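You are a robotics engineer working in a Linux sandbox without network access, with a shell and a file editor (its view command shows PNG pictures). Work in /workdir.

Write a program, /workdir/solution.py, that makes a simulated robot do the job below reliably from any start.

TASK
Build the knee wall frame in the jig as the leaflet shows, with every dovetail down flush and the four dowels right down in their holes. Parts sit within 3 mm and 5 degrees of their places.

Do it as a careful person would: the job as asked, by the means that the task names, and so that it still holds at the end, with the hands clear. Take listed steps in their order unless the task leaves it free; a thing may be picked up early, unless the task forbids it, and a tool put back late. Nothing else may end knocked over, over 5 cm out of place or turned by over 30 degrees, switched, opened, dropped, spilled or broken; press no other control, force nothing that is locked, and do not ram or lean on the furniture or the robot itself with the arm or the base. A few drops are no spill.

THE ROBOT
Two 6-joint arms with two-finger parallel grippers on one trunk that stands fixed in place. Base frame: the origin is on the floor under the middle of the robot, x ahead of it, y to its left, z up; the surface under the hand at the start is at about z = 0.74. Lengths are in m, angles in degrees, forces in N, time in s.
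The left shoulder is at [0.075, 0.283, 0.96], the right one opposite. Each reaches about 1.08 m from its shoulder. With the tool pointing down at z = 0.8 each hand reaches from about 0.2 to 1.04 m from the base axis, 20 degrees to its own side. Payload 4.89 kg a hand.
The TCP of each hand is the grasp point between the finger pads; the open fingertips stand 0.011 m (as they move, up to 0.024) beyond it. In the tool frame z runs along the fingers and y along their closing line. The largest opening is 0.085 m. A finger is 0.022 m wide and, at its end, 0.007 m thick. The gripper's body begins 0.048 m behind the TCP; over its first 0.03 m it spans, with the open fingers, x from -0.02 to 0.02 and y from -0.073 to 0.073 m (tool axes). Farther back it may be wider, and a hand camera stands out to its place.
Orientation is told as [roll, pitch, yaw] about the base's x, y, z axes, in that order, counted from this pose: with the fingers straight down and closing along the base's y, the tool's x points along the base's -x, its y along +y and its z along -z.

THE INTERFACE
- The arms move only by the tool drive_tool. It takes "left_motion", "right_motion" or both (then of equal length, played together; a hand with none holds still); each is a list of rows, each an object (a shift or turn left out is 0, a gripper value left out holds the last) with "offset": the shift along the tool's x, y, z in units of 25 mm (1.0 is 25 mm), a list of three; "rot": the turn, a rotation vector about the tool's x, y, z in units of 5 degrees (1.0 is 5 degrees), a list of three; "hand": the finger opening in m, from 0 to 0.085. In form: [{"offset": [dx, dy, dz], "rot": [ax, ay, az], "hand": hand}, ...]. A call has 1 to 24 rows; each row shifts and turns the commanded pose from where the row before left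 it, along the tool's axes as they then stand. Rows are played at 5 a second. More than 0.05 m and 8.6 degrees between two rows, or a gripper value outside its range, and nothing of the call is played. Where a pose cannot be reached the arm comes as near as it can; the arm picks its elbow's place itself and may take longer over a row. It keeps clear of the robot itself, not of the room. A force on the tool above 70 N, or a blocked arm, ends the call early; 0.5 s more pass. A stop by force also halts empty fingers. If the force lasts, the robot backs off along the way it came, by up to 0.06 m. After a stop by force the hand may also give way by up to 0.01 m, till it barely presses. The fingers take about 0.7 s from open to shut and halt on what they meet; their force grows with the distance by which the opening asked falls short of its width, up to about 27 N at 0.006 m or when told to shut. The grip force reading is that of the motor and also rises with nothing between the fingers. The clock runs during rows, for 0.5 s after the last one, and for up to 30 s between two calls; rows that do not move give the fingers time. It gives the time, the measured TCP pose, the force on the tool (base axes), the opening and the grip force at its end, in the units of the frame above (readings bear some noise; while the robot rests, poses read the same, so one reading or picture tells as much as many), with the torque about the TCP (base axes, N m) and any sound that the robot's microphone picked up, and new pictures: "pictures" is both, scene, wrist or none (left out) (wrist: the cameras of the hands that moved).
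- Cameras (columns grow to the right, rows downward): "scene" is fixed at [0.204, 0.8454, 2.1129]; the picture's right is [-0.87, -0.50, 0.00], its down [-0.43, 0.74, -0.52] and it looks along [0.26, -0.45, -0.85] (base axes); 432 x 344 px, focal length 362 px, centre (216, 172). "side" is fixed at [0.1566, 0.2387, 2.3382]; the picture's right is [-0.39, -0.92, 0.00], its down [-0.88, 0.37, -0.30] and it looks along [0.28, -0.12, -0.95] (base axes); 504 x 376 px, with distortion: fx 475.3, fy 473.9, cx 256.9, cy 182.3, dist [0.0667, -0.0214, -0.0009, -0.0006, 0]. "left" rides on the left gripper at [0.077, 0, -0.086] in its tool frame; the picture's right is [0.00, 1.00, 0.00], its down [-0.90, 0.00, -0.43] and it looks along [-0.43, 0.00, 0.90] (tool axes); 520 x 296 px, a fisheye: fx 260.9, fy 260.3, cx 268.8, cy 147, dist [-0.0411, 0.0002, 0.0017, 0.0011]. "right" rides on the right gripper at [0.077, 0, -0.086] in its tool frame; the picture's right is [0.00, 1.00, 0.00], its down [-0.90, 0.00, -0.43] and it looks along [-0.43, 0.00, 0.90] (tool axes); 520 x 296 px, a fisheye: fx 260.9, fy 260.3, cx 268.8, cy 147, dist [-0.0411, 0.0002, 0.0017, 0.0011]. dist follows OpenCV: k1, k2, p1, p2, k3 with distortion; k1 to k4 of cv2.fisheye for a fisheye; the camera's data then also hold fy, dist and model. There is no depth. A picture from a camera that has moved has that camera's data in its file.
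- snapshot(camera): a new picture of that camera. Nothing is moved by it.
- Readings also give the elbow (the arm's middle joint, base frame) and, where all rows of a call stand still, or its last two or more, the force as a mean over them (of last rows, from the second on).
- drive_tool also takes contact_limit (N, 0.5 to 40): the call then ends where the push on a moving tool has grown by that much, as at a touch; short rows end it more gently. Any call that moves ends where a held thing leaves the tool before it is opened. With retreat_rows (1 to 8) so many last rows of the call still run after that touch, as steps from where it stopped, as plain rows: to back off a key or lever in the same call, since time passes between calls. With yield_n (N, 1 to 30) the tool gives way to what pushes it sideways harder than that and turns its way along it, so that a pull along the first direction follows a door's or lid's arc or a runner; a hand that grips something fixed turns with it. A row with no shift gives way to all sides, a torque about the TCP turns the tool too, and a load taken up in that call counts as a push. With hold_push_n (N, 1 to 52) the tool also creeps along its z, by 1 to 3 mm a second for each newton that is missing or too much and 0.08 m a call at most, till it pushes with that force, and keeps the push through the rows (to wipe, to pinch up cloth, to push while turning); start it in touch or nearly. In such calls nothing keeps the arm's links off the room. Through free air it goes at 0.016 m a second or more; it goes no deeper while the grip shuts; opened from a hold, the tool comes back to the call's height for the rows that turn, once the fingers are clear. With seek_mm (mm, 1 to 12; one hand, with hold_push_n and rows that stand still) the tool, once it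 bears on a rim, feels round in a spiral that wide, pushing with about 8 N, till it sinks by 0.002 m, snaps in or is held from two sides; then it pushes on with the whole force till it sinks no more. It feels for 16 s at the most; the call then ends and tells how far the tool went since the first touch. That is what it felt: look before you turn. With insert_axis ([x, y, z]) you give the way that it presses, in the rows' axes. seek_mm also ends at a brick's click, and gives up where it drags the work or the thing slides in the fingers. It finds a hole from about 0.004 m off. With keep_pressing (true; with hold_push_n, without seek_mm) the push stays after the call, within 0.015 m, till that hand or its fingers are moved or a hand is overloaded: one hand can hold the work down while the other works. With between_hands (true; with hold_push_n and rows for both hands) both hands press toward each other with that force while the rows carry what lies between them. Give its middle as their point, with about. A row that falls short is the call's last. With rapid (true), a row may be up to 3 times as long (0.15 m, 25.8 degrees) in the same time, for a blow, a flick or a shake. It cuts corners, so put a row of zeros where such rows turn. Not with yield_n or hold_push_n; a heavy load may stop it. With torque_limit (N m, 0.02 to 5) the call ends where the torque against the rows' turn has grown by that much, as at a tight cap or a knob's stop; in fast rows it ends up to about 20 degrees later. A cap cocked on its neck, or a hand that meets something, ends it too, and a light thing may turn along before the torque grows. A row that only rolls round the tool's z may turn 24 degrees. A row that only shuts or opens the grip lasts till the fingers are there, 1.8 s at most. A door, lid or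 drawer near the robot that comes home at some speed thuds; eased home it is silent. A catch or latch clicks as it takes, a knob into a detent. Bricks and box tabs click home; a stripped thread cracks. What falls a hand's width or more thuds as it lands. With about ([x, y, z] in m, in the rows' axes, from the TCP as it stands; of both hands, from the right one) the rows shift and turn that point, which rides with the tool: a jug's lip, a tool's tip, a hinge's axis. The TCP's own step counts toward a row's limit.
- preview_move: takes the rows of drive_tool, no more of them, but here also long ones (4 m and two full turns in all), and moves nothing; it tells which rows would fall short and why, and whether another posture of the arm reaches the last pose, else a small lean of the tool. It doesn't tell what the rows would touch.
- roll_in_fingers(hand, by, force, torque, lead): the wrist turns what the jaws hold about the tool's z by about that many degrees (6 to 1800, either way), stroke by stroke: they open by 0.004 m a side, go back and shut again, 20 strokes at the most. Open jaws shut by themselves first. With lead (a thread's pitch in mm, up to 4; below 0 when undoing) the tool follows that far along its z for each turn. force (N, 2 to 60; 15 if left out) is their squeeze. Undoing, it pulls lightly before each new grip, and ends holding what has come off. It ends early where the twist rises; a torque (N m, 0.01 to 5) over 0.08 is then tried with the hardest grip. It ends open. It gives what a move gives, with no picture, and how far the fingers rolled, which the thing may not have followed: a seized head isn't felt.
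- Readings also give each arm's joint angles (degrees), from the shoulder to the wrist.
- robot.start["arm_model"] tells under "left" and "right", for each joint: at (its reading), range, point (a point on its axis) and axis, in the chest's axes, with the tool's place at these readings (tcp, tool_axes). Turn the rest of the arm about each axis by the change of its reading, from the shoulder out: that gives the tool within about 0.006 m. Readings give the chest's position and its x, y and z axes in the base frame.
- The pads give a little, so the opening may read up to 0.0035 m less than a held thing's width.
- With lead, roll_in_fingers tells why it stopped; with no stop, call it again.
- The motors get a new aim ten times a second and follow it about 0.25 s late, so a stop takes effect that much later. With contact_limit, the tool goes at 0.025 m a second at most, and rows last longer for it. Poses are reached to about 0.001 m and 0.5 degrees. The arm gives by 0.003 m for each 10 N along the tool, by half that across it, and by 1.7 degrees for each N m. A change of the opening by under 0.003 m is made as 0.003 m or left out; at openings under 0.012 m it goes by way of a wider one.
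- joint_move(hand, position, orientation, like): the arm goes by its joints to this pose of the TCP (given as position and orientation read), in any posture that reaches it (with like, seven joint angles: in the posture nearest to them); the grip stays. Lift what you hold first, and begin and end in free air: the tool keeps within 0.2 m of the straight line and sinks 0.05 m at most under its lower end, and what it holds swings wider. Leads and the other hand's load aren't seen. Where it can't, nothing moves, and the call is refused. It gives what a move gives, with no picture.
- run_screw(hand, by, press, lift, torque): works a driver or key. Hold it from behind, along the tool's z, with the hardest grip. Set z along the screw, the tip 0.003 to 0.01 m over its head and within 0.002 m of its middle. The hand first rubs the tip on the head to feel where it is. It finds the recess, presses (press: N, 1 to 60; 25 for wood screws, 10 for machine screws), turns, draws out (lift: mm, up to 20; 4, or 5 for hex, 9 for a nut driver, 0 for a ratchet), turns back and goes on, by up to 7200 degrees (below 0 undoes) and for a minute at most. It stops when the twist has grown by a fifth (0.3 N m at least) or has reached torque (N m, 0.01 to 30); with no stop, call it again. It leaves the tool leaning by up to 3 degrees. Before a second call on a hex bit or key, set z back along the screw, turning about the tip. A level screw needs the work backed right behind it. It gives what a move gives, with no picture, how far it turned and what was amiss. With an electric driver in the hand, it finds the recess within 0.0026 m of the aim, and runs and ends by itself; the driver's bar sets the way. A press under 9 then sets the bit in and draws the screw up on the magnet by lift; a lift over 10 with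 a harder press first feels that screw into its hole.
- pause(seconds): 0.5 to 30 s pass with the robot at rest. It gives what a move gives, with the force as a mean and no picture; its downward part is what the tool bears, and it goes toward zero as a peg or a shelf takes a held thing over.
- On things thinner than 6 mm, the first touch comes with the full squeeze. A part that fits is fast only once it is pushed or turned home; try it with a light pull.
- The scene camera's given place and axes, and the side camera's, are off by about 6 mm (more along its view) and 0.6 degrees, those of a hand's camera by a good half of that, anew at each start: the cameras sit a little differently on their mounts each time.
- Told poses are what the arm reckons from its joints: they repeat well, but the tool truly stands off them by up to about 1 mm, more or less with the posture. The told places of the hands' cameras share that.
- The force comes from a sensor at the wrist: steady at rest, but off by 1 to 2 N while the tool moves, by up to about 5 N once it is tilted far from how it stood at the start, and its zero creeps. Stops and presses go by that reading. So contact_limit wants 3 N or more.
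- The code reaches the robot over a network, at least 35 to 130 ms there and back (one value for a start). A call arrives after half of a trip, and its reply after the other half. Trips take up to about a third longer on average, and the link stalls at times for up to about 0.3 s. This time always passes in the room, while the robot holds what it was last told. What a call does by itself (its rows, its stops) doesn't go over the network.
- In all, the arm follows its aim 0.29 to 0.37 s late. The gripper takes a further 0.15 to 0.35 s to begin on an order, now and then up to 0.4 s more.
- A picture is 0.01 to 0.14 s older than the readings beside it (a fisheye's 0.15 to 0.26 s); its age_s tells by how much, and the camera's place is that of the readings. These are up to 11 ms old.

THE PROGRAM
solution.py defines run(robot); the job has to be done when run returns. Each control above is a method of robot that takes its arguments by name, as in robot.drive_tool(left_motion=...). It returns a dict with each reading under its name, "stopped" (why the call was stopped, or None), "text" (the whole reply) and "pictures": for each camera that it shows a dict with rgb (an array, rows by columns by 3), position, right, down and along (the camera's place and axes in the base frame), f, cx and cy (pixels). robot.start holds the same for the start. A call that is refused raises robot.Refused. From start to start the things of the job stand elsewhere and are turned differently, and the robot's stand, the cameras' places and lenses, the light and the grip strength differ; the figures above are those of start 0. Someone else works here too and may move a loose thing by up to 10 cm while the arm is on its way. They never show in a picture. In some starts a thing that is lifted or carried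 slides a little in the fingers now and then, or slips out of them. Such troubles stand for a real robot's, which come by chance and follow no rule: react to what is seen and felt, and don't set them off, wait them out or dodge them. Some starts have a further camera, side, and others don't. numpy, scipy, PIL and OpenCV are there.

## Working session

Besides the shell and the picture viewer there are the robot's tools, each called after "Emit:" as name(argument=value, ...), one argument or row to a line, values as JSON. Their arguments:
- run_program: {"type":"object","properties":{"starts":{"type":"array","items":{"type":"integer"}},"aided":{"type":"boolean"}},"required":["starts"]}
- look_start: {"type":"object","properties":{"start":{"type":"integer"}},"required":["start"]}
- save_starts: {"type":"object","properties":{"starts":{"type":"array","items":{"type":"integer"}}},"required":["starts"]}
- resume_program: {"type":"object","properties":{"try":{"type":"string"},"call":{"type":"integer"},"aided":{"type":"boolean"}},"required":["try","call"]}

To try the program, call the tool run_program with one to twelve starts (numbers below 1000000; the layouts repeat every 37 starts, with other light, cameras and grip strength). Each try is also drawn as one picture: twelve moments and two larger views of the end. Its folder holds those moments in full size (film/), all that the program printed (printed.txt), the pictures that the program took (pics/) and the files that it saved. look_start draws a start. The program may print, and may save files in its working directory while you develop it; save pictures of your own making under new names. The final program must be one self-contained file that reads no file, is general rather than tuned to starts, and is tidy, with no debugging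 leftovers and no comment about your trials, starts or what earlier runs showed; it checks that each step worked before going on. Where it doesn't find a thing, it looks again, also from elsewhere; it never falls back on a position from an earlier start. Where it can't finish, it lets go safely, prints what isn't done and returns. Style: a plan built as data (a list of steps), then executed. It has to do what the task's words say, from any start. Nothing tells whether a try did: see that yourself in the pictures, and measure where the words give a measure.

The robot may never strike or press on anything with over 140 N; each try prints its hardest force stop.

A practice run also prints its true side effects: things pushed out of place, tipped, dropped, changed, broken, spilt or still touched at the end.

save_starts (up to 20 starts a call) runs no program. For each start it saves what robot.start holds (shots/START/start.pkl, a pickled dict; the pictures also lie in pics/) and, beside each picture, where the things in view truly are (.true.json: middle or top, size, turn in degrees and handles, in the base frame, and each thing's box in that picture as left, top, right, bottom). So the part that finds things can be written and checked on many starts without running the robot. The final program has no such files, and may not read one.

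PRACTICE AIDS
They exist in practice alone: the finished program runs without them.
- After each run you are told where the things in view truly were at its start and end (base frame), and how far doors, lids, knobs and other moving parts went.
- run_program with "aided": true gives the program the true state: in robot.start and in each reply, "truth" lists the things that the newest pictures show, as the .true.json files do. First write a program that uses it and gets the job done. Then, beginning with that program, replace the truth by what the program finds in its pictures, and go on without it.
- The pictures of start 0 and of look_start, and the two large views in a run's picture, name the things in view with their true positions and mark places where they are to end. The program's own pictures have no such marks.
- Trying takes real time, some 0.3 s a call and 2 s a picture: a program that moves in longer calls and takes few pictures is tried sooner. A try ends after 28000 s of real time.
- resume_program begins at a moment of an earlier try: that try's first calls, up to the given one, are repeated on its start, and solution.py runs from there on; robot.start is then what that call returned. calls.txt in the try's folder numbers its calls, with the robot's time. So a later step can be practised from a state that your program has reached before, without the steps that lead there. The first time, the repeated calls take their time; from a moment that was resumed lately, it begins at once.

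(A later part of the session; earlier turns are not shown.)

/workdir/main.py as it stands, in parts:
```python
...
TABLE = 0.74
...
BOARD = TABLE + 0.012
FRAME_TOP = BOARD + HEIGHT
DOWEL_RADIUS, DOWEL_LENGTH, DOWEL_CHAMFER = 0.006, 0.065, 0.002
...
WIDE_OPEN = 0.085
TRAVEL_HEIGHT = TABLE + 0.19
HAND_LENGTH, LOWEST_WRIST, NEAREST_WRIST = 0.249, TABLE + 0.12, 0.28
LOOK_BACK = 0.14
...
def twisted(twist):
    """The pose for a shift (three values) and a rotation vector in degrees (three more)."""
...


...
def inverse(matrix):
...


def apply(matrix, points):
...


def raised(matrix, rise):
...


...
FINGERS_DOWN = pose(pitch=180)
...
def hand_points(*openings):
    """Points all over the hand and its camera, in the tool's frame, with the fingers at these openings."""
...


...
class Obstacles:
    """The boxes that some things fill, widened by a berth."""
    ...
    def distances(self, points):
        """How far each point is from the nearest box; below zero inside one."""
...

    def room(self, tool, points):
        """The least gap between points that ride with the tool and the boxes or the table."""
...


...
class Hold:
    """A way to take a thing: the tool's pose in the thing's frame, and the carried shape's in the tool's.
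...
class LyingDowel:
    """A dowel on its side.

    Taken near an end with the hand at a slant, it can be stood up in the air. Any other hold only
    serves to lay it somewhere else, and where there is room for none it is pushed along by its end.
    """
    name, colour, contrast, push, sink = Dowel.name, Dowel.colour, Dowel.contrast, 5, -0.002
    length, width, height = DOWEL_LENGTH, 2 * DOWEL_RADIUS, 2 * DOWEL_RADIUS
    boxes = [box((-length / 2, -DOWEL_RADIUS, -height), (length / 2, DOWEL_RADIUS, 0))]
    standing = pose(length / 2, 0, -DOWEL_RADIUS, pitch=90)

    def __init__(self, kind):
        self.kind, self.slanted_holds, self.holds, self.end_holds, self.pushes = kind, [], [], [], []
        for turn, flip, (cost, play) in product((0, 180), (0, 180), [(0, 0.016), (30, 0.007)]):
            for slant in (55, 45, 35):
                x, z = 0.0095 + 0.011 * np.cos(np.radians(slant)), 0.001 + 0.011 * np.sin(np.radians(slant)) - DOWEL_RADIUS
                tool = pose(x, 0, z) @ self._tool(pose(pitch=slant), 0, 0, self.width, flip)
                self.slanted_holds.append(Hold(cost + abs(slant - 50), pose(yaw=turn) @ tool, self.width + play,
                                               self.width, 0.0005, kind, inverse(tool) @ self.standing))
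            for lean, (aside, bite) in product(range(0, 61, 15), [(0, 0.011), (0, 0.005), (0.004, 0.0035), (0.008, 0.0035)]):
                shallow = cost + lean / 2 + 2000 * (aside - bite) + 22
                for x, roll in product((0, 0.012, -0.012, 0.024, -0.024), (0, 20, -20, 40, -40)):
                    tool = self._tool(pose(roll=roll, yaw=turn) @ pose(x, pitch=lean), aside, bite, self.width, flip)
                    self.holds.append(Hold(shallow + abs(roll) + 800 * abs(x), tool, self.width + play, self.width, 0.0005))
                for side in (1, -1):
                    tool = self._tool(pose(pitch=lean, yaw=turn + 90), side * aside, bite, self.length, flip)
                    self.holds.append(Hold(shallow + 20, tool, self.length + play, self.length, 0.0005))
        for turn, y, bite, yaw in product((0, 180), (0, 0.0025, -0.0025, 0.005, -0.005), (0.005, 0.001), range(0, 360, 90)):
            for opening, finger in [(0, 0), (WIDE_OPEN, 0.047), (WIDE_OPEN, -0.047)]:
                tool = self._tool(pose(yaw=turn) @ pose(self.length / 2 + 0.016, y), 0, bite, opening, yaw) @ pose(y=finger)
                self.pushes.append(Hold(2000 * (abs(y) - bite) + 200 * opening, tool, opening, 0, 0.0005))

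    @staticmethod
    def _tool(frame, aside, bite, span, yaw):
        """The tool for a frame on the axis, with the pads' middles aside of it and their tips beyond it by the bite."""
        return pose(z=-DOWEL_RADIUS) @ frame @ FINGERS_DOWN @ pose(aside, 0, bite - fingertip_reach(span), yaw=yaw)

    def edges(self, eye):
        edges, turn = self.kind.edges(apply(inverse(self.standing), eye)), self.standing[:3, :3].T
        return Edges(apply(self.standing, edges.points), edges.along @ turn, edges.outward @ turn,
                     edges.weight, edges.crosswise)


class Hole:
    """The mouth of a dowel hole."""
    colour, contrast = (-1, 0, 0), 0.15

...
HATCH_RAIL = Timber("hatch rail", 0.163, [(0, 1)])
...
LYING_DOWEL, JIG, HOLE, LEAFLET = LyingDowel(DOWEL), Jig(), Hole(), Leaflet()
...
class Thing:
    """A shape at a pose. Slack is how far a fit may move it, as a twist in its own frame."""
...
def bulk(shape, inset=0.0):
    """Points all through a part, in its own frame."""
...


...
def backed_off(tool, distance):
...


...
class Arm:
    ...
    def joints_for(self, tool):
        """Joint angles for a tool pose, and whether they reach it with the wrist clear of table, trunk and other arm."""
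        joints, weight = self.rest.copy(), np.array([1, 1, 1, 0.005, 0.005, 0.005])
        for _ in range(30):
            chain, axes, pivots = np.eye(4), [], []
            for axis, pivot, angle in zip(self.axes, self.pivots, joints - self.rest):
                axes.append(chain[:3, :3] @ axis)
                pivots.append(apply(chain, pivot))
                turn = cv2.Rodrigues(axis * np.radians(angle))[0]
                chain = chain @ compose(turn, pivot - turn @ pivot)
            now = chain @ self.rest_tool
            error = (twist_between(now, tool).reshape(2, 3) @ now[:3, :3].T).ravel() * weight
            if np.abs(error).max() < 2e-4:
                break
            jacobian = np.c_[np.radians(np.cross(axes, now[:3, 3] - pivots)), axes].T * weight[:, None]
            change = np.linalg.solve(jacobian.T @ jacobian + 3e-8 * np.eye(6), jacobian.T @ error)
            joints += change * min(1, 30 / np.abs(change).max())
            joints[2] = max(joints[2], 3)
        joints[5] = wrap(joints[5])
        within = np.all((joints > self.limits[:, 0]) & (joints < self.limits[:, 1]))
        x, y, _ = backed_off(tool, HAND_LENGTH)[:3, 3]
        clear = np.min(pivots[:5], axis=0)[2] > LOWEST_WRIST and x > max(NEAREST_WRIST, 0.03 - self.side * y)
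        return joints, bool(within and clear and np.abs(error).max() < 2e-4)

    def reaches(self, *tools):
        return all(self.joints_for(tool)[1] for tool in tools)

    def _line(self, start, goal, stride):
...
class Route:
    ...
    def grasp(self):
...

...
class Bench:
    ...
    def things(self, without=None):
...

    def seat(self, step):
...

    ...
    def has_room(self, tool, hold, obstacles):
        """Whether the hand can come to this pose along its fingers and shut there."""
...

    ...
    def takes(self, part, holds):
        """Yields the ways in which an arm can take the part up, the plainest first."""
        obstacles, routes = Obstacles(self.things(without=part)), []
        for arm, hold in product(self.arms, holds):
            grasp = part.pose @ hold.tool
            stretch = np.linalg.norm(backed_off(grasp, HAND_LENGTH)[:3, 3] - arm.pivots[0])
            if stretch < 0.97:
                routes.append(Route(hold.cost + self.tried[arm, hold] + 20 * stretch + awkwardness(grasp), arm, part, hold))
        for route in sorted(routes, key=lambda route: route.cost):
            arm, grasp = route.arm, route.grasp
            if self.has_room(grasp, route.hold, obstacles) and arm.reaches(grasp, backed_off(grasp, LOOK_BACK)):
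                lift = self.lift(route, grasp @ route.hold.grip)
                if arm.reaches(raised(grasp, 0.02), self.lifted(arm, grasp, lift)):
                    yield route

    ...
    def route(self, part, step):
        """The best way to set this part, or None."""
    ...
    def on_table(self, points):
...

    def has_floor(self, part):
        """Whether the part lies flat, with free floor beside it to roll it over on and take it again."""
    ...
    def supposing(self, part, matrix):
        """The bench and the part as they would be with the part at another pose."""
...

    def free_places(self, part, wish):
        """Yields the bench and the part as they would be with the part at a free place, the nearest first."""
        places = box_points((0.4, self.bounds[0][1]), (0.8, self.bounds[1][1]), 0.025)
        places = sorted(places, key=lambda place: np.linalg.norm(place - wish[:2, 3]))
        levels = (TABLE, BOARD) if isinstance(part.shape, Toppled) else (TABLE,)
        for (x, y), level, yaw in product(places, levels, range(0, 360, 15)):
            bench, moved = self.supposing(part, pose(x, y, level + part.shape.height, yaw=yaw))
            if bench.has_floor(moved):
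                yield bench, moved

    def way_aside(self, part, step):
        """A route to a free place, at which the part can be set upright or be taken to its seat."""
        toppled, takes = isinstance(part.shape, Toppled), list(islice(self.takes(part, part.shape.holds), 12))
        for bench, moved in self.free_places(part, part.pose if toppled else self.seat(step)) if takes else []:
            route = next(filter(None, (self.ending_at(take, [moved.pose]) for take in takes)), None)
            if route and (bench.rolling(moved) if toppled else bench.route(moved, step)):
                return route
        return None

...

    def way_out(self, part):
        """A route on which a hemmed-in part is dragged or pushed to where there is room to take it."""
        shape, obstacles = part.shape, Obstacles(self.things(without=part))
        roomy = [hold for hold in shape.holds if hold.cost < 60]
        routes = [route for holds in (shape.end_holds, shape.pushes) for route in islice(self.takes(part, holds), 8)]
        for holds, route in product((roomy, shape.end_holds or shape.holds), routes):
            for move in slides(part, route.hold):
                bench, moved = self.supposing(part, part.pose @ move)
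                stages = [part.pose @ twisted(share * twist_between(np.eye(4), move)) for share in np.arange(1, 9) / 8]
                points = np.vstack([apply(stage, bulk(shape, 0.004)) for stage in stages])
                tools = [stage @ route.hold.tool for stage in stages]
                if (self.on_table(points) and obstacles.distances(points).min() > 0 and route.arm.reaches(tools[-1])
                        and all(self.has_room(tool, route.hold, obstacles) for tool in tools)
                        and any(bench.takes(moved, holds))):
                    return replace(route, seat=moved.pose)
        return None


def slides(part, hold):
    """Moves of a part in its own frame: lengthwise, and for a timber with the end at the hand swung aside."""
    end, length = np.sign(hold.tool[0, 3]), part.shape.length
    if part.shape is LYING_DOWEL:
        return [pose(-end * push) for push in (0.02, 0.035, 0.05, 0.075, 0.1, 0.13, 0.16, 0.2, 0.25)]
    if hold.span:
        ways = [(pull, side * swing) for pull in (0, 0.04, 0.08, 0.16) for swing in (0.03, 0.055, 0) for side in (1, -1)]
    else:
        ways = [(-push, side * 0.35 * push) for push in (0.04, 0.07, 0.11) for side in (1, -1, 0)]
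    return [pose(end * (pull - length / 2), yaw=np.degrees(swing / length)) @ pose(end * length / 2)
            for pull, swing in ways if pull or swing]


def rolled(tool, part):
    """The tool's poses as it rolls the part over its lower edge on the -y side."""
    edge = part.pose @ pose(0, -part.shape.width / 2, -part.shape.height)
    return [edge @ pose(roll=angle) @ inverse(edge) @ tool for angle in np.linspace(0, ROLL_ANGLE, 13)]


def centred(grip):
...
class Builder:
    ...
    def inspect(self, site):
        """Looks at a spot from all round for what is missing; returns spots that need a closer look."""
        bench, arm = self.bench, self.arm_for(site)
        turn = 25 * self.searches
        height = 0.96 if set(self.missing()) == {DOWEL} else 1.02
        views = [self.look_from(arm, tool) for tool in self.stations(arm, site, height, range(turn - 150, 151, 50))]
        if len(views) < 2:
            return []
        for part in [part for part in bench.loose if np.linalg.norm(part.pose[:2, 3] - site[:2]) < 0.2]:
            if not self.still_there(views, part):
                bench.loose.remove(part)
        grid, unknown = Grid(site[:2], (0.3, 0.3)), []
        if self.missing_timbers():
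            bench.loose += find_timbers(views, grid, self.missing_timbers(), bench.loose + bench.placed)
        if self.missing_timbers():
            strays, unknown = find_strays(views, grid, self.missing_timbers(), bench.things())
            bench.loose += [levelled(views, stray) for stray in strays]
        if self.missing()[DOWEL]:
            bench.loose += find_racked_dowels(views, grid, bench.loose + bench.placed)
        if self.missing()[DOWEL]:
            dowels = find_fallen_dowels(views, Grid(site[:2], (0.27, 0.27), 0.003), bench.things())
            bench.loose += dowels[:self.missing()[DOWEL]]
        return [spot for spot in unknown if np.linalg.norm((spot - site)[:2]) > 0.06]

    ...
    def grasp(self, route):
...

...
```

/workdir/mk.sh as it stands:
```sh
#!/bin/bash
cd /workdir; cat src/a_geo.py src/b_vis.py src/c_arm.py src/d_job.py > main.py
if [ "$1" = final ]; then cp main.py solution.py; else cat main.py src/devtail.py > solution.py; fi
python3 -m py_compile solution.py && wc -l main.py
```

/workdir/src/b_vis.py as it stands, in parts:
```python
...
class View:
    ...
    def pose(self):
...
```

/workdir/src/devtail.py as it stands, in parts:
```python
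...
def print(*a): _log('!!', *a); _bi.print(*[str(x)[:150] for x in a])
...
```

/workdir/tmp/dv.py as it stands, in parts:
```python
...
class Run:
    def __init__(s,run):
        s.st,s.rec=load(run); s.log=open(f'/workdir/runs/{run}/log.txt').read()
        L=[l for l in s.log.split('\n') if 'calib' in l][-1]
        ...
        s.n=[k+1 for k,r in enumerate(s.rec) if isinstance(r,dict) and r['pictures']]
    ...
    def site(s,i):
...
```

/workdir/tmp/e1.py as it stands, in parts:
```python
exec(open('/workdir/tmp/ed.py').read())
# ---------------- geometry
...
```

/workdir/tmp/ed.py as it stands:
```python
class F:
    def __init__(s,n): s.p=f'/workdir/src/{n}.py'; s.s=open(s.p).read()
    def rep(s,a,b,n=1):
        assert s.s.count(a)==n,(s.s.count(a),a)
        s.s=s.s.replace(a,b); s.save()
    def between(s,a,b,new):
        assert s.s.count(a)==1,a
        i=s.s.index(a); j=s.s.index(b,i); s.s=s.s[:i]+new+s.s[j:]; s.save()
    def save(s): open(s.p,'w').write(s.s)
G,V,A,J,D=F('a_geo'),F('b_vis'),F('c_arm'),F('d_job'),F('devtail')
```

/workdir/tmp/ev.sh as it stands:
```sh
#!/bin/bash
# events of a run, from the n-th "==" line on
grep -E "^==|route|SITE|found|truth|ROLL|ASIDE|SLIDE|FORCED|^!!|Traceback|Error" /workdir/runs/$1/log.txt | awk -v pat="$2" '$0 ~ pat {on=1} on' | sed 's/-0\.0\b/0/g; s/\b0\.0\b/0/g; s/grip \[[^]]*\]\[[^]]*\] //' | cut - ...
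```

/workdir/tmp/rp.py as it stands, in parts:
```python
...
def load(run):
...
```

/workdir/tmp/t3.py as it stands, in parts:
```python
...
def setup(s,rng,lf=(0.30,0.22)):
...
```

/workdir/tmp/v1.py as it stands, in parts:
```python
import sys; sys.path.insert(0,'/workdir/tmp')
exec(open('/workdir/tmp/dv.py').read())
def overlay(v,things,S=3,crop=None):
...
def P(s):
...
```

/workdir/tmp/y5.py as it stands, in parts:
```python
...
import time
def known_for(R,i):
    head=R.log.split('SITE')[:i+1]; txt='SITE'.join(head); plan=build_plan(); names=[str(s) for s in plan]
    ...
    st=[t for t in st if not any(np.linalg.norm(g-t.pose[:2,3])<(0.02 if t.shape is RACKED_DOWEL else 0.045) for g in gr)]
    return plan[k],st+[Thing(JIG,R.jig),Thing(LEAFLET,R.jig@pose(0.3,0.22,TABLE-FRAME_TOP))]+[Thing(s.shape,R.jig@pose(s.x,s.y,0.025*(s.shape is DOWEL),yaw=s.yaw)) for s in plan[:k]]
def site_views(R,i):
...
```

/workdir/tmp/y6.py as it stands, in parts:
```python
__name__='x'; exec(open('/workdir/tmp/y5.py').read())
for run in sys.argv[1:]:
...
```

```bash
cd /workdir; python3 - <<'EOF'
exec(open('/workdir/tmp/ed.py').read())
J.rep("np.linalg.norm(part.pose[:2, 3] - site[:2]) < 0.2]","np.linalg.norm(part.pose[:2, 3] - site[:2]) < 0.35]")
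s=open('/workdir/tmp/y5.py').read()
s=s.replace("    return plan[k],st+[","    if 'start6' in R.name: st.append(Thing(HATCH_RAIL,P('587.1 567.9 803 0 0 3.4')))\n    return plan[k],st+[").replace("known_for(R,i):","known_for(R,i):")
open('/workdir/tmp/y5.py','w').write(s)
s=open('/workdir/tmp/dv.py').read().replace("s.st,s.rec=load(run);","s.name=run; s.st,s.rec=load(run);"); open('/workdir/tmp/dv.py','w').write(s)
EOF
./mk.sh; python3 tmp/y5.py 016_start6:1,2,3,4; for s in 2 22 24 14 5 27; do echo "--- $s"; grep -E "found|truth" runs/016_start$s/log.txt | tail -4 | cut -c1-170; grep calib runs/016_start$s/log.txt | tail -1 | cut -c1-50; grep -c SITE runs/016_start$s/log.txt; done
```

```text
1919 main.py
016_start6 1 [0.628  0.5704 0.803 ] {((0.743, 0.604, 0.759), 44.0, 90)}
    raw Toppled 0.063 [745.7 605.6 774.8][ 2.9 -0.7 44. ] [0.91 0.86]
    -> Toppled [744.7 605.1 778. ][ 0.  -0.  43.7] [0.85 0.87] centre [744.7 605.1 759. ] 0.74
    unknown [] 5
016_start6 2 [0.7764 0.5375 0.802 ] {((0.769, 0.538, 0.759), 1.0, 90)}
    raw Toppled 0.063 [770.6 537.9 775.3][ 3.4 -0.1  0.7] [0.88 0.93]
    -> Toppled [770.6 538.1 778. ][ 0.  -0.   0.7] [0.87 0.94] centre [770.6 538.1 759. ] 0.74
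    unknown [] 5
016_start6 3 [0.7693 0.5368 0.7753] {((0.768, 0.538, 0.759), 1.0, 90)}
    raw Toppled 0.063 [770.4 537.9 775.3][ 3.8 -0.1  1. ] [0.87 0.94]
    -> Toppled [770.3 538.1 778. ][ 0.  -0.   0.9] [0.89 0.95] centre [770.3 538.1 759. ] 0.74
    unknown [] 5
016_start6 4 [0.7759 0.5377 0.7808] {((0.776, 0.538, 0.759), 0.0, 90)}
    raw Toppled 0.063 [778.1 538.4 775.2][ 3.5 -0.1 -0.2] [0.88 0.93]
    -> Toppled [778.  538.6 778. ][ 0.  -0.  -0.2] [0.83 0.95] centre [778.  538.6 759. ] 0.74
    unknown [] 5
--- 2
   found dowel/lying[856.2 -159.0 771.9][-0.1 -51.8 -166.2][0.98 0.66] unknown [] missing []
   truth {('locating d', (0.851, -0.16, 0.768), -79.0, 39)}
   found dowel/lying[800.7 313.0 752.0][0.0 -0.0 -15.0][1.00 1.00] unknown [] missing []
   truth {('locating d', (0.801, 0.312, 0.746), -105.0, 90)}
   calib [624.8 -0.1 815.0][-0.0 0.0 -0.0] [0.89 0
6
--- 22
   found dowel/lying[807.1 -159.4 773.3][0.3 -53.1 173.4][0.94 0.58] unknown [] missing []
   truth {('locating d', (0.801, -0.16, 0.768), -84.0, 39), ('locating d', (0.816, 0.109, 0.755), -164.0, 73)}
   found dowel/lying[776.7 327.7 752.0][-0.0 -0.0 -106.3][1.00 1.00] unknown [] missing []
   truth {('locating d', (0.776, 0.328, 0.746), 164.0, 90)}
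   calib [575.6 0.1 815.0][-0.0 -0.0 0.0] [0.90 0.
17
--- 24
   found dowel/lying[766.9 32.0 752.0][0.0 0.0 -91.8][0.97 0.98] unknown [] missing []
   truth {('locating d', (0.767, 0.032, 0.746), -2.0, 90), ('locating d', (0.79, 0.181, 0.746), -176.0, 90)}
   found dowel/lying[724.5 473.2 752.0][0.0 -0.0 0.0][1.00 1.00] unknown [] missing []
   truth {('locating d', (0.725, 0.473, 0.746), 90.0, 90)}
   calib [524.7 149.8 815.0][0.0 -0.0 0.0] [0.92 0
4
--- 14
   found  unknown [] missing ['dowel']
   found  unknown [] missing ['dowel']
   found  unknown [] missing ['dowel']
   found  unknown [] missing ['dowel']
   calib [624.8 99.4 815.0][0.0 0.0 0.0] [0.87 0.8
11
--- 5
   found dowel/lying[895.7 -112.8 764.0][-0.0 0.0 118.5][0.92 0.86] unknown [] missing []
   truth {('locating d', (0.896, -0.113, 0.758), -153.0, 90), ('locating d', (1.078, -0.097, 0.746), -130.0, 90)}
   found dowel/lying[1077.6 -96.5 752.0][0.0 -0.0 140.7][1.00 1.00] unknown [] missing []
   truth {('locating d', (0.896, -0.113, 0.758), -153.0, 90), ('locating d', (1.078, -0.097, 0.746), -130.0, 90)}
   calib [675.0 0.5 815.0][0.0 0.0 0.0] [0.90 0.88
4
--- 27
   found dowel/lying[799.4 485.5 752.0][-0.0 0.0 -179.8][1.00 1.00] unknown [] missing []
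   truth {('locating d', (0.8, 0.485, 0.746), -90.0, 90)}
   found dowel/lying[871.0 151.2 752.0][-0.0 0.0 -106.2][1.00 1.00] unknown [] missing []
   truth {('locating d', (0.872, 0.151, 0.746), -16.0, 90)}
   calib [624.8 150.0 815.0][0.0 0.0 0.1] [0.91 0.
5
```

```bash
cd /workdir; cat > tmp/y7.py <<'EOF'
__name__='x'; exec(open('/workdir/tmp/t3.py').read())
import re
def P(s):
    a=np.array(re.findall(r'-?\d+\.?\d*',s),float); return pose(*a[:3]/1e3,*a[3:6])
def _p(m): return str((m[:3,3]*1e3).round(0))+str(Rotation.from_matrix(m[:3,:3]).as_euler('xyz',degrees=True).round(0))
def bench(s):
    b,B=setup(s,np.random.default_rng(0)); B.loose=[]
    B.placed=[Thing(st.shape,B.seat(st)) for st in b.todo[:15]]; return b,B,b.todo[15]
def solve(B,step,m,verbose=False):
    part=Thing(LYING_DOWEL,m); B.loose=[part]; out=[]
    for _ in range(3):
        if r:=B.route(part,step): return out+['seat'],r
        if r:=B.way_aside(part,step): return out+['aside'+('/end' if r.hold.span>0.03 else '')+f' c{r.hold.cost:.0f}'],r
        if r:=B.way_out(part): out.append(f'push{np.linalg.norm((r.seat-part.pose)[:3,3])*1e3:.0f}/{r.hold.opening}'); part.pose=r.seat
        else: break
    return out+['FAIL'],None
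if sys.argv[1]=='cases':
  for s,m in [(2,'856.2 -159.0 771.9 -0.1 -51.8 -166.2'),(22,'807.1 -159.4 773.3 0.3 -53.1 173.4'),(24,'766.9 32.0 752.0 0 0 -91.8'),(5,'895.7 -112.8 764.0 0 0 118.5'),(5,'1077.6 -96.5 752 0 0 140.7'),(27,'871.0 151.2 752.0 0 0 -106.2'),(22,'816 109 761 0 17 106')]:
    b,B,step=bench(s); t0=time.time(); o,r=solve(B,step,P(m)); print(s,_p(inverse(B.jig.pose)@P(m)),o,r and (r.arm.name,_p(r.grasp@FINGERS_DOWN),r.hold.opening),round(time.time()-t0),flush=True)
elif sys.argv[1]=='rand':
  rng=np.random.default_rng(int(sys.argv[2])); n=0
  while n<int(sys.argv[3]):
    s=int(rng.integers(37)); b,B,step=bench(s); O=Obstacles(B.things())
    x,y,yaw=rng.uniform(0.2,0.32),rng.uniform(-0.28,0.3),rng.uniform(0,180); ok=None
    for lev in (TABLE,BOARD):
        m=B.jig.pose@pose(x,y,lev+0.012-FRAME_TOP,yaw=yaw); ax=apply(m,[(k,0,-0.006) for k in np.linspace(-0.027,0.027,9)])
        if O.distances(ax).min()>0.0055 and (lev==TABLE or x<0.226 and abs(y)<0.27): ok=m; break
    if ok is None: continue
    n+=1; t0=time.time(); o,r=solve(B,step,ok); print(s,_p(inverse(B.jig.pose)@ok),o,round(time.time()-t0),flush=True)
EOF
(timeout 500 python3 tmp/y7.py cases > tmp/o1.txt 2>&1 & timeout 500 python3 tmp/y7.py rand 1 30 > tmp/o2.txt 2>&1; wait); cat tmp/o1.txt tmp/o2.txt
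```

```text
2 [ 231. -159.  -43.][  -0.  -52. -166.] ['aside c73'] ('right', '[ 847. -161.  807.][ 0.  7. 14.]', 0.028) 10
22 [ 232. -159.  -42.][  0. -53. 173.] ['aside c63'] ('right', '[ 806. -159.  799.][  0.  -8. 174.]', 0.028) 6
24 [ 242. -118.  -63.][  0.   0. -92.] ['FAIL'] None 64
5 [ 221. -113.  -51.][  0.   0. 119.] ['FAIL'] None 1
5 [403. -96. -63.][  0.   0. 141.] ['FAIL'] None 1
27 [246.   1. -63.][   0.    0. -106.] ['FAIL'] None 15
22 [241. 109. -54.][  0.  17. 106.] ['FAIL'] None 2
9 [ 266. -264.  -63.][  0.   0. 136.] ['aside c22'] 2
2 [258. 289. -63.][  0.   0. 173.] ['aside c12'] 1
5 [275. 170. -63.][  0.   0. 110.] ['FAIL'] 10
21 [261. 157. -63.][ 0.  0. 27.] ['aside c12'] 1
33 [258. 239. -63.][ 0.  0. 76.] ['aside/end c32'] 1
5 [ 271. -266.  -63.][  0.   0. 121.] ['aside c22'] 2
27 [ 248. -277.  -63.][ 0.  0. 47.] ['seat'] 1
21 [270. 207. -63.][  0.   0. 131.] ['FAIL'] 1
2 [261. 175. -63.][ 0.  0. 53.] ['FAIL'] 1
36 [275. 122. -63.][ 0.  0. 94.] ['aside/end c43'] 2
26 [ 309. -270.  -63.][ 0.  0. 55.] ['seat'] 0
7 [ 320. -128.  -63.][  0.   0. 153.] ['aside c30'] 2
22 [ 291. -265.  -63.][ 0.  0. 80.] ['seat'] 0
2 [264.  75. -63.][0. 0. 6.] ['aside c22'] 2
6 [ 314. -190.  -63.][ 0.  0. 92.] ['aside/end c58'] 3
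23 [254. 275. -63.][  0.   0. 172.] ['aside c12'] 1
14 [256. 233. -63.][ 0.  0. 57.] ['aside c68'] 3
16 [267.   9. -63.][ 0.  0. 76.] ['FAIL'] 2
20 [269. 281. -63.][ 0.  0. 82.] ['aside/end c32'] 1
```

```bash
cd /workdir; python3 - <<'EOF'
exec(open('/workdir/tmp/ed.py').read())
G.between("    def __init__(self, kind):\n        self.kind, self.slanted_holds","    @staticmethod\n    def _tool",'''    def __init__(self, kind):
        self.kind, self.end_holds = kind, []
        self.slanted_holds, self.holds, self.pushes = map(list, (self._slanted_holds(), self._holds(), self._pushes()))

    def _slanted_holds(self):
        for turn, flip, (cost, play), slant in product((0, 180), (0, 180), self.plays, (55, 45, 35)):
            corner = apply(pose(pitch=slant), (0.011, 0, 0))
            tool = pose(*(0.0095, 0, -0.005) + np.abs(corner)) @ self._tool(pose(pitch=slant), 0, 0, self.width, flip)
            yield Hold(cost + abs(slant - 50), pose(yaw=turn) @ tool, self.width + play, self.width, 0.0005,
                       self.kind, inverse(tool) @ self.standing)

    def _holds(self):
        """By its sides or by its ends. Pads that come askew square the dowel up as they shut."""
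        bites = [(0, 0.011), (0, 0.005), (0.004, 0.0035), (0.008, 0.0035)]
        for turn, flip, (cost, play), lean, (aside, bite) in product((0, 180), (0, 180), self.plays, range(0, 61, 15), bites):
            cost += lean / 2 + 2000 * (aside + 0.011 - bite)
            for side in (1, -1):
                tool = self._tool(pose(pitch=lean, yaw=turn + 90), side * aside, bite, self.length, flip)
                yield Hold(cost + 20, tool, self.length + play, self.length, 0.0005)
            square = self._tool(pose(pitch=lean), aside, bite, self.width, flip)
            for x, (roll, skew) in product((0, 0.012, -0.012, 0.024, -0.024), self.rolls_and_skews):
                if not skew or abs(x) < 0.02:
                    tool = pose(x, 0, -DOWEL_RADIUS, roll, 0, skew) @ raised(square, DOWEL_RADIUS)
                    passage = (self.width + 0.022 * abs(np.sin(np.radians(skew)))) / np.cos(np.radians(skew))
                    yield Hold(cost + abs(roll) + abs(skew) + 800 * abs(x), pose(yaw=turn) @ tool, passage + play, self.width,
                               0.0005, grip=inverse(pose(yaw=turn) @ pose(x) @ square if skew else pose(yaw=turn) @ tool))

    def _pushes(self):
        """With the shut fingers or, in a narrow gap, with one of the open ones."""
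        for turn, y, bite, yaw in product((0, 180), (0, 0.0025, -0.0025, 0.005, -0.005), (0.005, 0.001), range(0, 360, 90)):
            for opening, finger in [(0, 0), (WIDE_OPEN, 0.047), (WIDE_OPEN, -0.047)]:
                tool = self._tool(pose(yaw=turn) @ pose(self.length / 2 + 0.016, y), 0, bite, opening, yaw) @ pose(y=finger)
                yield Hold(2000 * (abs(y) - bite) + 200 * opening, tool, opening, 0, 0.0005)

''')
G.rep('''    standing = pose(length / 2, 0, -DOWEL_RADIUS, pitch=90)
''','''    standing = pose(length / 2, 0, -DOWEL_RADIUS, pitch=90)
    plays = [(0, 0.016), (30, 0.007)]
    rolls_and_skews = [(0, 0), (20, 0), (-20, 0)] + [(0, side * skew) for skew in (25, 45, 60) for side in (1, -1)]
''')
EOF
./mk.sh; (timeout 550 python3 tmp/y7.py cases > tmp/o1.txt 2>&1 & timeout 550 python3 tmp/y7.py rand 1 40 > tmp/o2.txt 2>&1; wait); cat tmp/o1.txt tmp/o2.txt
```

```text
1934 main.py
2 [ 231. -159.  -43.][  -0.  -52. -166.] ['aside c73'] ('right', '[ 847. -161.  807.][ 0.  7. 14.]', np.float64(0.028)) 11
22 [ 232. -159.  -42.][  0. -53. 173.] ['aside c63'] ('right', '[ 806. -159.  799.][  0.  -8. 174.]', np.float64(0.028)) 8
24 [ 242. -118.  -63.][  0.   0. -92.] ['FAIL'] None 96
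5 [ 221. -113.  -51.][  0.   0. 119.] ['FAIL'] None 2
5 [403. -96. -63.][  0.   0. 141.] ['FAIL'] None 1
27 [246.   1. -63.][   0.    0. -106.] ['aside c86'] ('left', '[881. 167. 767.][ 0.  0. 29.]', np.float64(0.054970562748477135)) 3
22 [241. 109. -54.][  0.  17. 106.] ['aside c76'] ('left', '[816. 113. 776.][-12.   3. -31.]', np.float64(0.054970562748477135)) 4
9 [ 266. -264.  -63.][  0.   0. 136.] ['aside c22'] 3
2 [258. 289. -63.][  0.   0. 173.] ['aside c12'] 1
5 [275. 170. -63.][  0.   0. 110.] ['FAIL'] 13
21 [261. 157. -63.][ 0.  0. 27.] ['aside c12'] 1
33 [258. 239. -63.][ 0.  0. 76.] ['aside/end c32'] 1
5 [ 271. -266.  -63.][  0.   0. 121.] ['aside c22'] 2
27 [ 248. -277.  -63.][ 0.  0. 47.] ['seat'] 1
21 [270. 207. -63.][  0.   0. 131.] ['aside c47'] 2
2 [261. 175. -63.][ 0.  0. 53.] ['aside c48'] 2
36 [275. 122. -63.][ 0.  0. 94.] ['aside/end c43'] 4
26 [ 309. -270.  -63.][ 0.  0. 55.] ['seat'] 0
7 [ 320. -128.  -63.][  0.   0. 153.] ['aside c30'] 2
22 [ 291. -265.  -63.][ 0.  0. 80.] ['seat'] 0
2 [264.  75. -63.][0. 0. 6.] ['aside c22'] 2
6 [ 314. -190.  -63.][ 0.  0. 92.] ['aside/end c58'] 4
23 [254. 275. -63.][  0.   0. 172.] ['aside c12'] 1
14 [256. 233. -63.][ 0.  0. 57.] ['aside c57'] 4
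16 [267.   9. -63.][ 0.  0. 76.] ['aside c57'] 3
20 [269. 281. -63.][ 0.  0. 82.] ['aside/end c32'] 2
```

```bash
cd /workdir; cat > tmp/y8.py <<'EOF'
sys_argv=__import__('sys').argv; sys_argv[1:]=['none']; exec(open('/workdir/tmp/y7.py').read())
for s,m in [(24,'242 -118 -63 0 0 -92'),(5,'221 -113 -51 0 0 119'),(5,'403 -96 -63 0 0 141'),(5,'275 170 -63 0 0 110')]:
    b,B,step=bench(s); part=Thing(LYING_DOWEL,B.jig.pose@P(m)); B.loose=[part]; O=Obstacles(B.things(without=part))
    for name in ('holds','pushes'):
        H=[h for h in getattr(LYING_DOWEL,name) if B.has_room(part.pose@h.tool,h,O)]
        T=list(islice(B.takes(part,H),40))
        print(s,m,name,'room',len(H),'takes',len(T))
        for h in sorted(H,key=lambda h:h.cost)[:3]*(not T): print('     room only',round(h.cost),_p(part.pose@h.tool@FINGERS_DOWN),[(a.reaches(part.pose@h.tool),a.reaches(backed_off(part.pose@h.tool,LOOK_BACK))) for a in B.arms])
        for r in T[:8 if name=='pushes' else 3]: print('     ',r.arm.name,round(r.cost),round(r.hold.opening,3),_p(inverse(B.jig.pose)@r.grasp@FINGERS_DOWN))
EOF
python3 tmp/y8.py
```

```text
24 242 -118 -63 0 0 -92 holds room 0 takes 0
24 242 -118 -63 0 0 -92 pushes room 13 takes 21
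      left 26 0.085 [291. -71. -63.][ 0. -0. 88.]
      right 26 0.085 [ 287. -168.  -63.][ 0.  0. 88.]
      right 26 0.085 [ 287. -168.  -63.][  0.  -0. -92.]
      left 27 0.085 [ 287. -168.  -63.][ 0.  0. 88.]
      left 27 0.085 [ 287. -168.  -63.][  0.  -0. -92.]
      left 31 0.085 [288. -71. -63.][ 0. -0. 88.]
      right 31 0.085 [ 290. -168.  -63.][ 0.  0. 88.]
      right 31 0.085 [ 290. -168.  -63.][  0.  -0. -92.]
5 221 -113 -51 0 0 119 holds room 4 takes 0
     room only 101 [ 910. -124.  779.][  0.  -0. 179.] [(True, False), (False, False)]
     room only 101 [ 910. -124.  779.][ 0.  0. -1.] [(True, False), (False, False)]
     room only 131 [ 910. -124.  779.][  0.  -0. 179.] [(True, False), (False, False)]
5 221 -113 -51 0 0 119 pushes room 0 takes 0
5 403 -96 -63 0 0 141 holds room 1022 takes 0
     room only 12 [1078.  -96.  765.][  0.  -0. 141.] [(False, False), (False, False)]
     room only 12 [1078.  -96.  765.][  0.   0. -39.] [(False, False), (False, False)]
     room only 12 [1078.  -96.  765.][ -0.  -0. -39.] [(False, False), (False, False)]
5 403 -96 -63 0 0 141 pushes room 146 takes 0
     room only -10 [1040.  -65.  765.][  0.  -0. 141.] [(False, False), (False, False)]
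     room only -10 [1040.  -65.  765.][ 0.  0. 51.] [(False, False), (False, False)]
     room only -10 [1116. -127.  765.][ -0.  -0. -39.] [(False, False), (False, False)]
5 275 170 -63 0 0 110 holds room 7 takes 0
     room only 83 [946. 171. 767.][ -0.  -0. -10.] [(False, False), (False, False)]
     room only 91 [942. 171. 767.][ -0.  -0. -10.] [(False, False), (False, False)]
     room only 101 [946. 160. 767.][ -0.  -0. -10.] [(False, False), (False, False)]
5 275 170 -63 0 0 110 pushes room 20 takes 13
      left 13 0 [256. 215. -50.][ 0.  0. 20.]
      left 18 0 [254. 214. -50.][ 0.  0. 20.]
      left 25 0.085 [242. 260. -63.][ 0.  0. 20.]
      left 26 0 [254. 214. -46.][ 0.  0. 20.]
      left 30 0.085 [240. 259. -63.][ 0.  0. 20.]
      left 30 0.085 [245. 261. -63.][ 0.  0. 20.]
      left 33 0.085 [242. 260. -59.][ 0.  0. 20.]
      left 35 0.085 [238. 258. -63.][ 0.  0. 20.]
```

```bash
cd /workdir; python3 - <<'EOF'
exec(open('/workdir/tmp/ed.py').read())
J.between("    def way_out(self","def rolled(",'''    def way_out(self, part):
        """A route on which a hemmed-in part is dragged or pushed to where there is room to take it."""
        def is_clear(route, move):
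            stages = [part.pose @ twisted(np.multiply(move, share / 8)) for share in range(8, 0, -1)]
            points, tools = np.vstack([apply(stage, body) for stage in stages]), np.array(stages) @ route.hold.tool
            return (self.on_table(points) and obstacles.distances(points).min() > 0
                    and all(self.has_room(tool, route.hold, obstacles) for tool in tools) and route.arm.reaches(tools[0]))

        @cache
        def frees(move, holds):
            bench, moved = self.supposing(part, part.pose @ twisted(np.array(move)))
            return any(bench.takes(moved, holds))

        shape, obstacles, body = part.shape, Obstacles(self.things(without=part)), bulk(part.shape, 0.004)
        roomy = tuple(hold for hold in shape.holds if hold.cost < 60)
        routes = [route for holds in (shape.end_holds, shape.pushes) for route in islice(self.takes(part, holds), 16)]
        for holds, route in product((roomy, tuple(shape.end_holds)), routes):
            for move in slides(part, route.hold):
                if is_clear(route, move) and frees(move, holds):
                    return replace(route, seat=part.pose @ twisted(np.array(move)))
        return None


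def slides(part, hold):
    """Moves of a part as twists in its own frame: about lengthwise, a timber's with the end at the hand swung aside."""
    end, length = np.sign(hold.tool[0, 3]), part.shape.length
    if part.shape is LYING_DOWEL:
        ways = product((0, 0.03, 0.06, 0.12, 0.25, 0.45), (0.025, 0.05, 0.08, 0.12, 0.16, 0.2, 0.25), (1, -1))
        return [(-end * push, side * drift * push, 0, 0, 0, 0) for drift, push, side in ways]
    if hold.span:
        ways = [(pull, side * swing) for pull in (0, 0.04, 0.08, 0.16) for swing in (0.03, 0.055, 0) for side in (1, -1)]
    else:
        ways = [(-push, side * 0.35 * push) for push in (0.04, 0.07, 0.11) for side in (1, -1, 0)]
    return [(end * pull, end * swing / 2, 0, 0, 0, np.degrees(swing / length)) for pull, swing in ways if pull or swing]


''')
J.rep('''            if bench.has_floor(moved):
                yield bench, moved
''','''            if bench.has_floor(moved):
                yield bench, moved
''')
J.rep("        for bench, moved in self.free_places(part, part.pose if toppled else self.seat(step)) if takes else []:\n","        places = self.free_places(part, part.pose if toppled else self.seat(step))\n        for bench, moved in islice(places, 1500 * bool(takes)):\n")
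EOF
./mk.sh; cat > tmp/y9.py <<'EOF'
sys_argv=__import__('sys').argv; sys_argv[1:]=['none']; exec(open('/workdir/tmp/y7.py').read())
b,B,step=bench(5); part=Thing(LYING_DOWEL,B.jig.pose@P('403 -96 -63 0 0 141')); B.loose=[part]; O=Obstacles(B.things(without=part)); a=B.arms[0]
H=sorted(LYING_DOWEL.holds,key=lambda h:np.linalg.norm(backed_off(part.pose@h.tool,HAND_LENGTH)[:3,3]-a.pivots[0]))
for h in [h for h in H if B.has_room(part.pose@h.tool,h,O)][:6]+H[:2]:
    g=part.pose@h.tool; print(_p(g@FINGERS_DOWN),np.linalg.norm(backed_off(g,HAND_LENGTH)[:3,3]-a.pivots[0]).round(3),a.joints_for(g),O.room(g,hand_points(h.opening,h.span)).round(4))
EOF
python3 tmp/y9.py
```

```text
1940 main.py
[1065. -101.  763.][   0.   60. -159.] 0.842 (array([  7.63256528,  90.37704637,  23.54115145, 173.24254247,
        78.46257692, 173.22295575]), False) 0.0017
[1065. -101.  763.][   0.   60. -159.] 0.842 (array([  7.63256528,  90.37704637,  23.54115145, 173.24254247,
        78.46257692, 173.22295575]), False) 0.0017
[1074. -109.  763.][   0.   60. -159.] 0.849 (array([  7.03867339,  92.71426019,  18.45111533, 170.42640407,
        77.95216452, 172.9130592 ]), False) 0.0017
[1074. -109.  763.][   0.   60. -159.] 0.849 (array([  7.03867339,  92.71426019,  18.45111533, 170.42640407,
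        77.95216452, 172.9130592 ]), False) 0.0017
[1073. -105.  763.][   0.   60. -174.] 0.854 (array([  10.99168285,   95.51805194,   12.51999921,  167.95301964,
         94.33208592, -177.50060239]), False) 0.0017
[1073. -105.  763.][   0.   60. -174.] 0.854 (array([  10.99168285,   95.51805194,   12.51999921,  167.95301964,
         94.33208592, -177.50060239]), False) 0.0017
[1053.  -94.  756.][   0.   60. -159.] 0.834 (array([  8.1957436 ,  88.78510546,  28.297597  , 176.46436938,
        78.94699212, 173.51578227]), False) -0.0096
[1053.  -94.  756.][   0.   60. -159.] 0.834 (array([  8.1957436 ,  88.78510546,  28.297597  , 176.46436938,
        78.94699212, 173.51578227]), False) -0.0096
```

```bash
cd /workdir; (timeout 400 python3 tmp/y7.py cases > tmp/o1.txt 2>&1; timeout 300 python3 tmp/y7.py rand 2 60 > tmp/o3.txt 2>&1) & timeout 550 python3 tmp/y7.py rand 1 60 > tmp/o2.txt 2>&1; wait; cut -c1-150 tmp/o1.txt; cat tmp/o2.txt tmp/o3.txt | grep -E "FAIL|push|\] [0-9][0-9]+$"; cat tmp/o2.txt tmp/o3.txt | wc -l
```

```text
2 [ 231. -159.  -43.][  -0.  -52. -166.] ['aside c73'] ('right', '[ 847. -161.  807.][ 0.  7. 14.]', np.float64(0.028)) 19
22 [ 232. -159.  -42.][  0. -53. 173.] ['aside c63'] ('right', '[ 806. -159.  799.][  0.  -8. 174.]', np.float64(0.028)) 9
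24 [ 242. -118.  -63.][  0.   0. -92.] ['push160/0.085', 'seat'] ('right', '[ 766. -163.  766.][ -0. -45.  88.]', 0.028) 21
5 [ 221. -113.  -51.][  0.   0. 119.] ['FAIL'] None 5
5 [403. -96. -63.][  0.   0. 141.] ['FAIL'] None 2
27 [246.   1. -63.][   0.    0. -106.] ['aside c86'] ('left', '[881. 167. 767.][ 0.  0. 29.]', np.float64(0.054970562748477135)) 3
22 [241. 109. -54.][  0.  17. 106.] ['aside c76'] ('left', '[816. 113. 776.][-12.   3. -31.]', np.float64(0.054970562748477135)) 5
5 [275. 170. -63.][  0.   0. 110.] ['FAIL'] 7
26 [218. -53. -51.][  0.   0. 102.] ['FAIL'] 13
4 [ 316. -272.  -63.][  0.   0. 142.] ['push25/0', 'seat'] 213
8 [213. -31. -51.][ 0.  0. 80.] ['FAIL'] 7
6 [290. -23. -63.][0. 0. 9.] ['FAIL'] 2
50
```

```bash
cd /workdir; python3 - <<'EOF'
exec(open('/workdir/tmp/ed.py').read())
A.rep('''        x, y, _ = backed_off(tool, HAND_LENGTH)[:3, 3]
        clear = np.min(pivots[:5], axis=0)[2] > LOWEST_WRIST and x > max(NEAREST_WRIST, 0.03 - self.side * y)
        return joints, bool(within and clear and np.abs(error).max() < 2e-4)

    def reaches(self, *tools):
        return all(self.joints_for(tool)[1] for tool in tools)
''','''        return joints, bool(within and np.min(pivots[:5], axis=0)[2] > LOWEST_WRIST and np.abs(error).max() < 2e-4)

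    def stretch(self, tool):
        """How far the wrist is from the shoulder; infinite where it is too near the trunk or the other arm."""
        wrist = tool[:3, 3] - HAND_LENGTH * tool[:3, 2]
        clear = wrist[0] > max(NEAREST_WRIST, 0.03 - self.side * wrist[1])
        return np.linalg.norm(wrist - self.pivots[0]) if clear else np.inf

    def reaches(self, *tools):
        return all(self.stretch(tool) < FULL_STRETCH for tool in tools) and all(self.joints_for(tool)[1] for tool in tools)
''')
A.rep("and whether they reach it with the wrist clear of table, trunk and other arm","and whether they reach it with the arm clear of the table")
G.rep("HAND_LENGTH, LOWEST_WRIST, NEAREST_WRIST = 0.249, TABLE + 0.12, 0.28","HAND_LENGTH, FULL_STRETCH, LOWEST_WRIST, NEAREST_WRIST = 0.249, 0.9, TABLE + 0.12, 0.28")
J.rep('''            stretch = np.linalg.norm(backed_off(grasp, HAND_LENGTH)[:3, 3] - arm.pivots[0])
            if stretch < 0.97:''','''            stretch = arm.stretch(grasp)
            if stretch < FULL_STRETCH:''')
J.rep("        places = self.free_places(part, part.pose if toppled else self.seat(step))\n        for bench, moved in islice(places, 1500 * bool(takes)):\n","        for bench, moved in self.free_places(part, part.pose) if takes else []:\n")
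EOF
./mk.sh; cat > tmp/y10.py <<'EOF'
__name__='x'; exec(open('/workdir/tmp/t3.py').read())
rng=np.random.default_rng(0); best=[]
for s in (0,5,9):
  b,B=setup(s,rng)
  for a in b.arms:
    m=0
    for _ in range(1500):
        t=pose(rng.uniform(0.3,1.15),a.side*rng.uniform(-0.4,0.8),rng.uniform(0.76,1.3),yaw=rng.uniform(-180,180))@pose(pitch=rng.uniform(-60,60))@FINGERS_DOWN
        if 0.8<a.stretch(t)<1 and a.joints_for(t)[1]: m=max(m,a.stretch(t))
    print(s,a.name,round(m,3))
EOF
python3 tmp/y10.py & python3 tmp/t3.py 0 0 1 > tmp/o1.txt; wait; grep -cE "FAIL|TWIN" tmp/o1.txt; grep -E "FAIL|TWIN" tmp/o1.txt; cut -d' ' -f2 tmp/o1.txt | tr '\n' ' '; tmp/ev.sh 016_start14 "dowel at" 200 | grep -vE "^==" | head -24
```

```text
1943 main.py
0 right 0.916
0 left 0.917
5 right 0.915
5 left 0.914
9 right 0.915
9 left 0.916
0
2 1 4 5 1 4 5 2 2 2 5 4 2 3 1 4 4 2 2 4 3 3 3 2 2 3 2 2 3 3 2 1 2 3 5 2 2    route dowel right cost 36 open 0.028 grasp [892.2 -97.1 813.0][0 -10.0 0] seat [435.9 -61.8 840.0][0 0 0]
   FORCED DROP
!! Setback: the right arm was stopped: forced.
   SITE [892.2 -96.3 924.1]
   found dowel/lying[856.4 -98.1 772.7][-0.3 -17.4 6.8][0.85 0.77] unknown [] missing []
   truth {('locating d', (0.858, -0.099, 0.766), -62.0, 74)}
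   route dowel right cost 38 open 0.028 grasp [892.5 -52.7 813.0][0 -10.0 20.0] seat [435.9 -61.8 840.0][0 0 0]
   route dowel right cost 30 open 0.028 grasp [892.4 -6.9 813.0][0 -10.0 0] seat [813.9 -61.5 840.0][0 0 0]
   FORCED DROP
!! Setback: the right arm was stopped: forced.
   SITE [891.3 -6.3 923.1]
   found dowel[895.2 -7.0 810.0][0 0 0][1.00 1.00] unknown [] missing []
   truth {('locating d', (0.858, -0.099, 0.766), -62.0, 74)}
   route dowel right cost 31 open 0.028 grasp [892.9 -7.8 813.0][0 -10.0 20.0] seat [813.9 -61.5 840.0][0 0 0]
   route dowel left cost 32 open 0.028 grasp [892.4 38.0 813.0][0 -10.0 0] seat [813.7 260.5 840.0][0 0 0]
   ASIDE
   route dowel/lying right cost 65 open 0.028 grasp [881.8 -94.8 796.7][-0.5 -2.4 7.5] seat [425.0 424.8 752.0][0 0 180.0]
!! Setback: the right arm was stopped: stopped in row 3 (right hand): the held thing left the tool; the commanded pose is now the measured one.
   SITE [880.9 -95.6 868.8]
   found  unknown [] missing ['dowel']
   truth {('locating d', (0.863, -0.097, 0.767), 32.0, 72)}
   SITE [844.9 -80.5 814.9]
   found  unknown [] missing ['dowel']
   truth {('locating d', (0.863, -0.097, 0.767), 32.0, 72)}
```

```bash
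cd /workdir; python3 - <<'EOF'
exec(open('/workdir/tmp/ed.py').read())
G.rep("0.249, 0.9, TABLE + 0.12","0.249, 0.93, TABLE + 0.12")
EOF
./mk.sh; python3 tmp/y5.py 016_start14:0,2,3; awk '/dowel\/lying right/{c++} c==1' runs/016_start14/log.txt | head -14 | cut -c1-190
```

```text
1943 main.py
016_start14 0 [ 0.8922 -0.0963  0.9241] {((0.895, -0.053, 0.777), -90.0, 0), ((0.895, -0.008, 0.777), -90.0, 0), ((0.895, 0.037, 0.777), -90.0, 0), ((0.858, -0.099, 0.766), -62.0, 74)}
    -> LyingDowel [856.5 -98.1 772.7][ -0.3 -17.4   6.8] [0.85 0.78] centre [858.2 -97.9 767. ] None
    unknown [] 1
016_start14 2 [ 0.8809 -0.0956  0.8688] {((0.814, -0.06, 0.807), -121.0, 0), ((0.863, -0.097, 0.767), 32.0, 72)}
    unknown [] 1
016_start14 3 [ 0.8449 -0.0805  0.8149] {((0.814, -0.06, 0.807), -121.0, 0), ((0.863, -0.097, 0.767), 32.0, 72)}
    unknown [] 1
   route dowel/lying right cost 65 open 0.028 grip [26.3 0.0 22.9][180.0 15.0 180.0] grasp [881.8 -94.8 796.7][-0.5 -2.4 7.5] seat [425.0 424.8 752.0][0.0 0.0 180.0]
#388 l t840 n16 [349.2 620.6 1097.4] [-0.2 -0.3 0.0] F[0.0 0.1 -0.1] T[0.00 -0.02 -0.03] g85.1  
#389 r t845 n21 [876.8 -95.1 936.2] [-0.7 -2.4 7.5] F[0.6 -0.6 -0.1] T[0.06 0.06 -0.02] g28.3  
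#390 pic right [('locat', [0.858, -0.099, 0.766], -62.0, 74)]
   fit  dowel moved [-0.06 0.00 0.00 0.00 -0.00 -1.39] sup [0.89 0.50] [856.7 -98.3 772.7][-0.1 -17.4 6.2] 
#391 r t848 n6 [879.7 -95.8 841.0] [0.0 -2.4 6.3] F[0.2 -0.6 0.2] T[0.10 0.02 -0.01] g28.3  
#392 r t851 n10 [880.5 -95.8 797.5] [0.0 -2.4 5.8] F[0.3 -0.4 0.3] T[0.08 0.02 -0.02] g28.3 {'contact_limit': 8} 
#393 r t852 n2 [880.5 -95.7 797.9] [0.0 -2.4 5.8] F[0.8 -0.4 1.7] T[0.10 0.06 -0.02] g10.9  
#394 r t854 n5 [880.8 -95.8 827.0] [0.0 -2.4 5.8] F[0.2 -0.5 -1.2] T[0.09 -0.01 0.00] g10.9  
#395 r t855 n5 [880.8 -95.6 868.9] [0.0 -2.4 5.8] F[0.4 -0.7 -0.5] T[0.08 0.01 -0.05] g0.0  stopped in row 3 (right hand): the held thing left the tool; the commanded pose is now the measure
!! Setback: the right arm was stopped: stopped in row 3 (right hand): the held thing left the tool; the commanded pose is now the measured one.
#396 r t856 n2 [880.9 -95.6 868.8] [0.0 -2.4 5.8] F[0.2 -0.7 -0.6] T[0.10 -0.01 -0.03] g0.0  
#397 r t858 n2 [880.9 -95.6 868.8] [0.0 -2.4 5.8] F[0.2 -0.7 -0.5] T[0.07 -0.01 -0.04] g28.0  
== dowel at (-0.189, +0.161) in the jig
```

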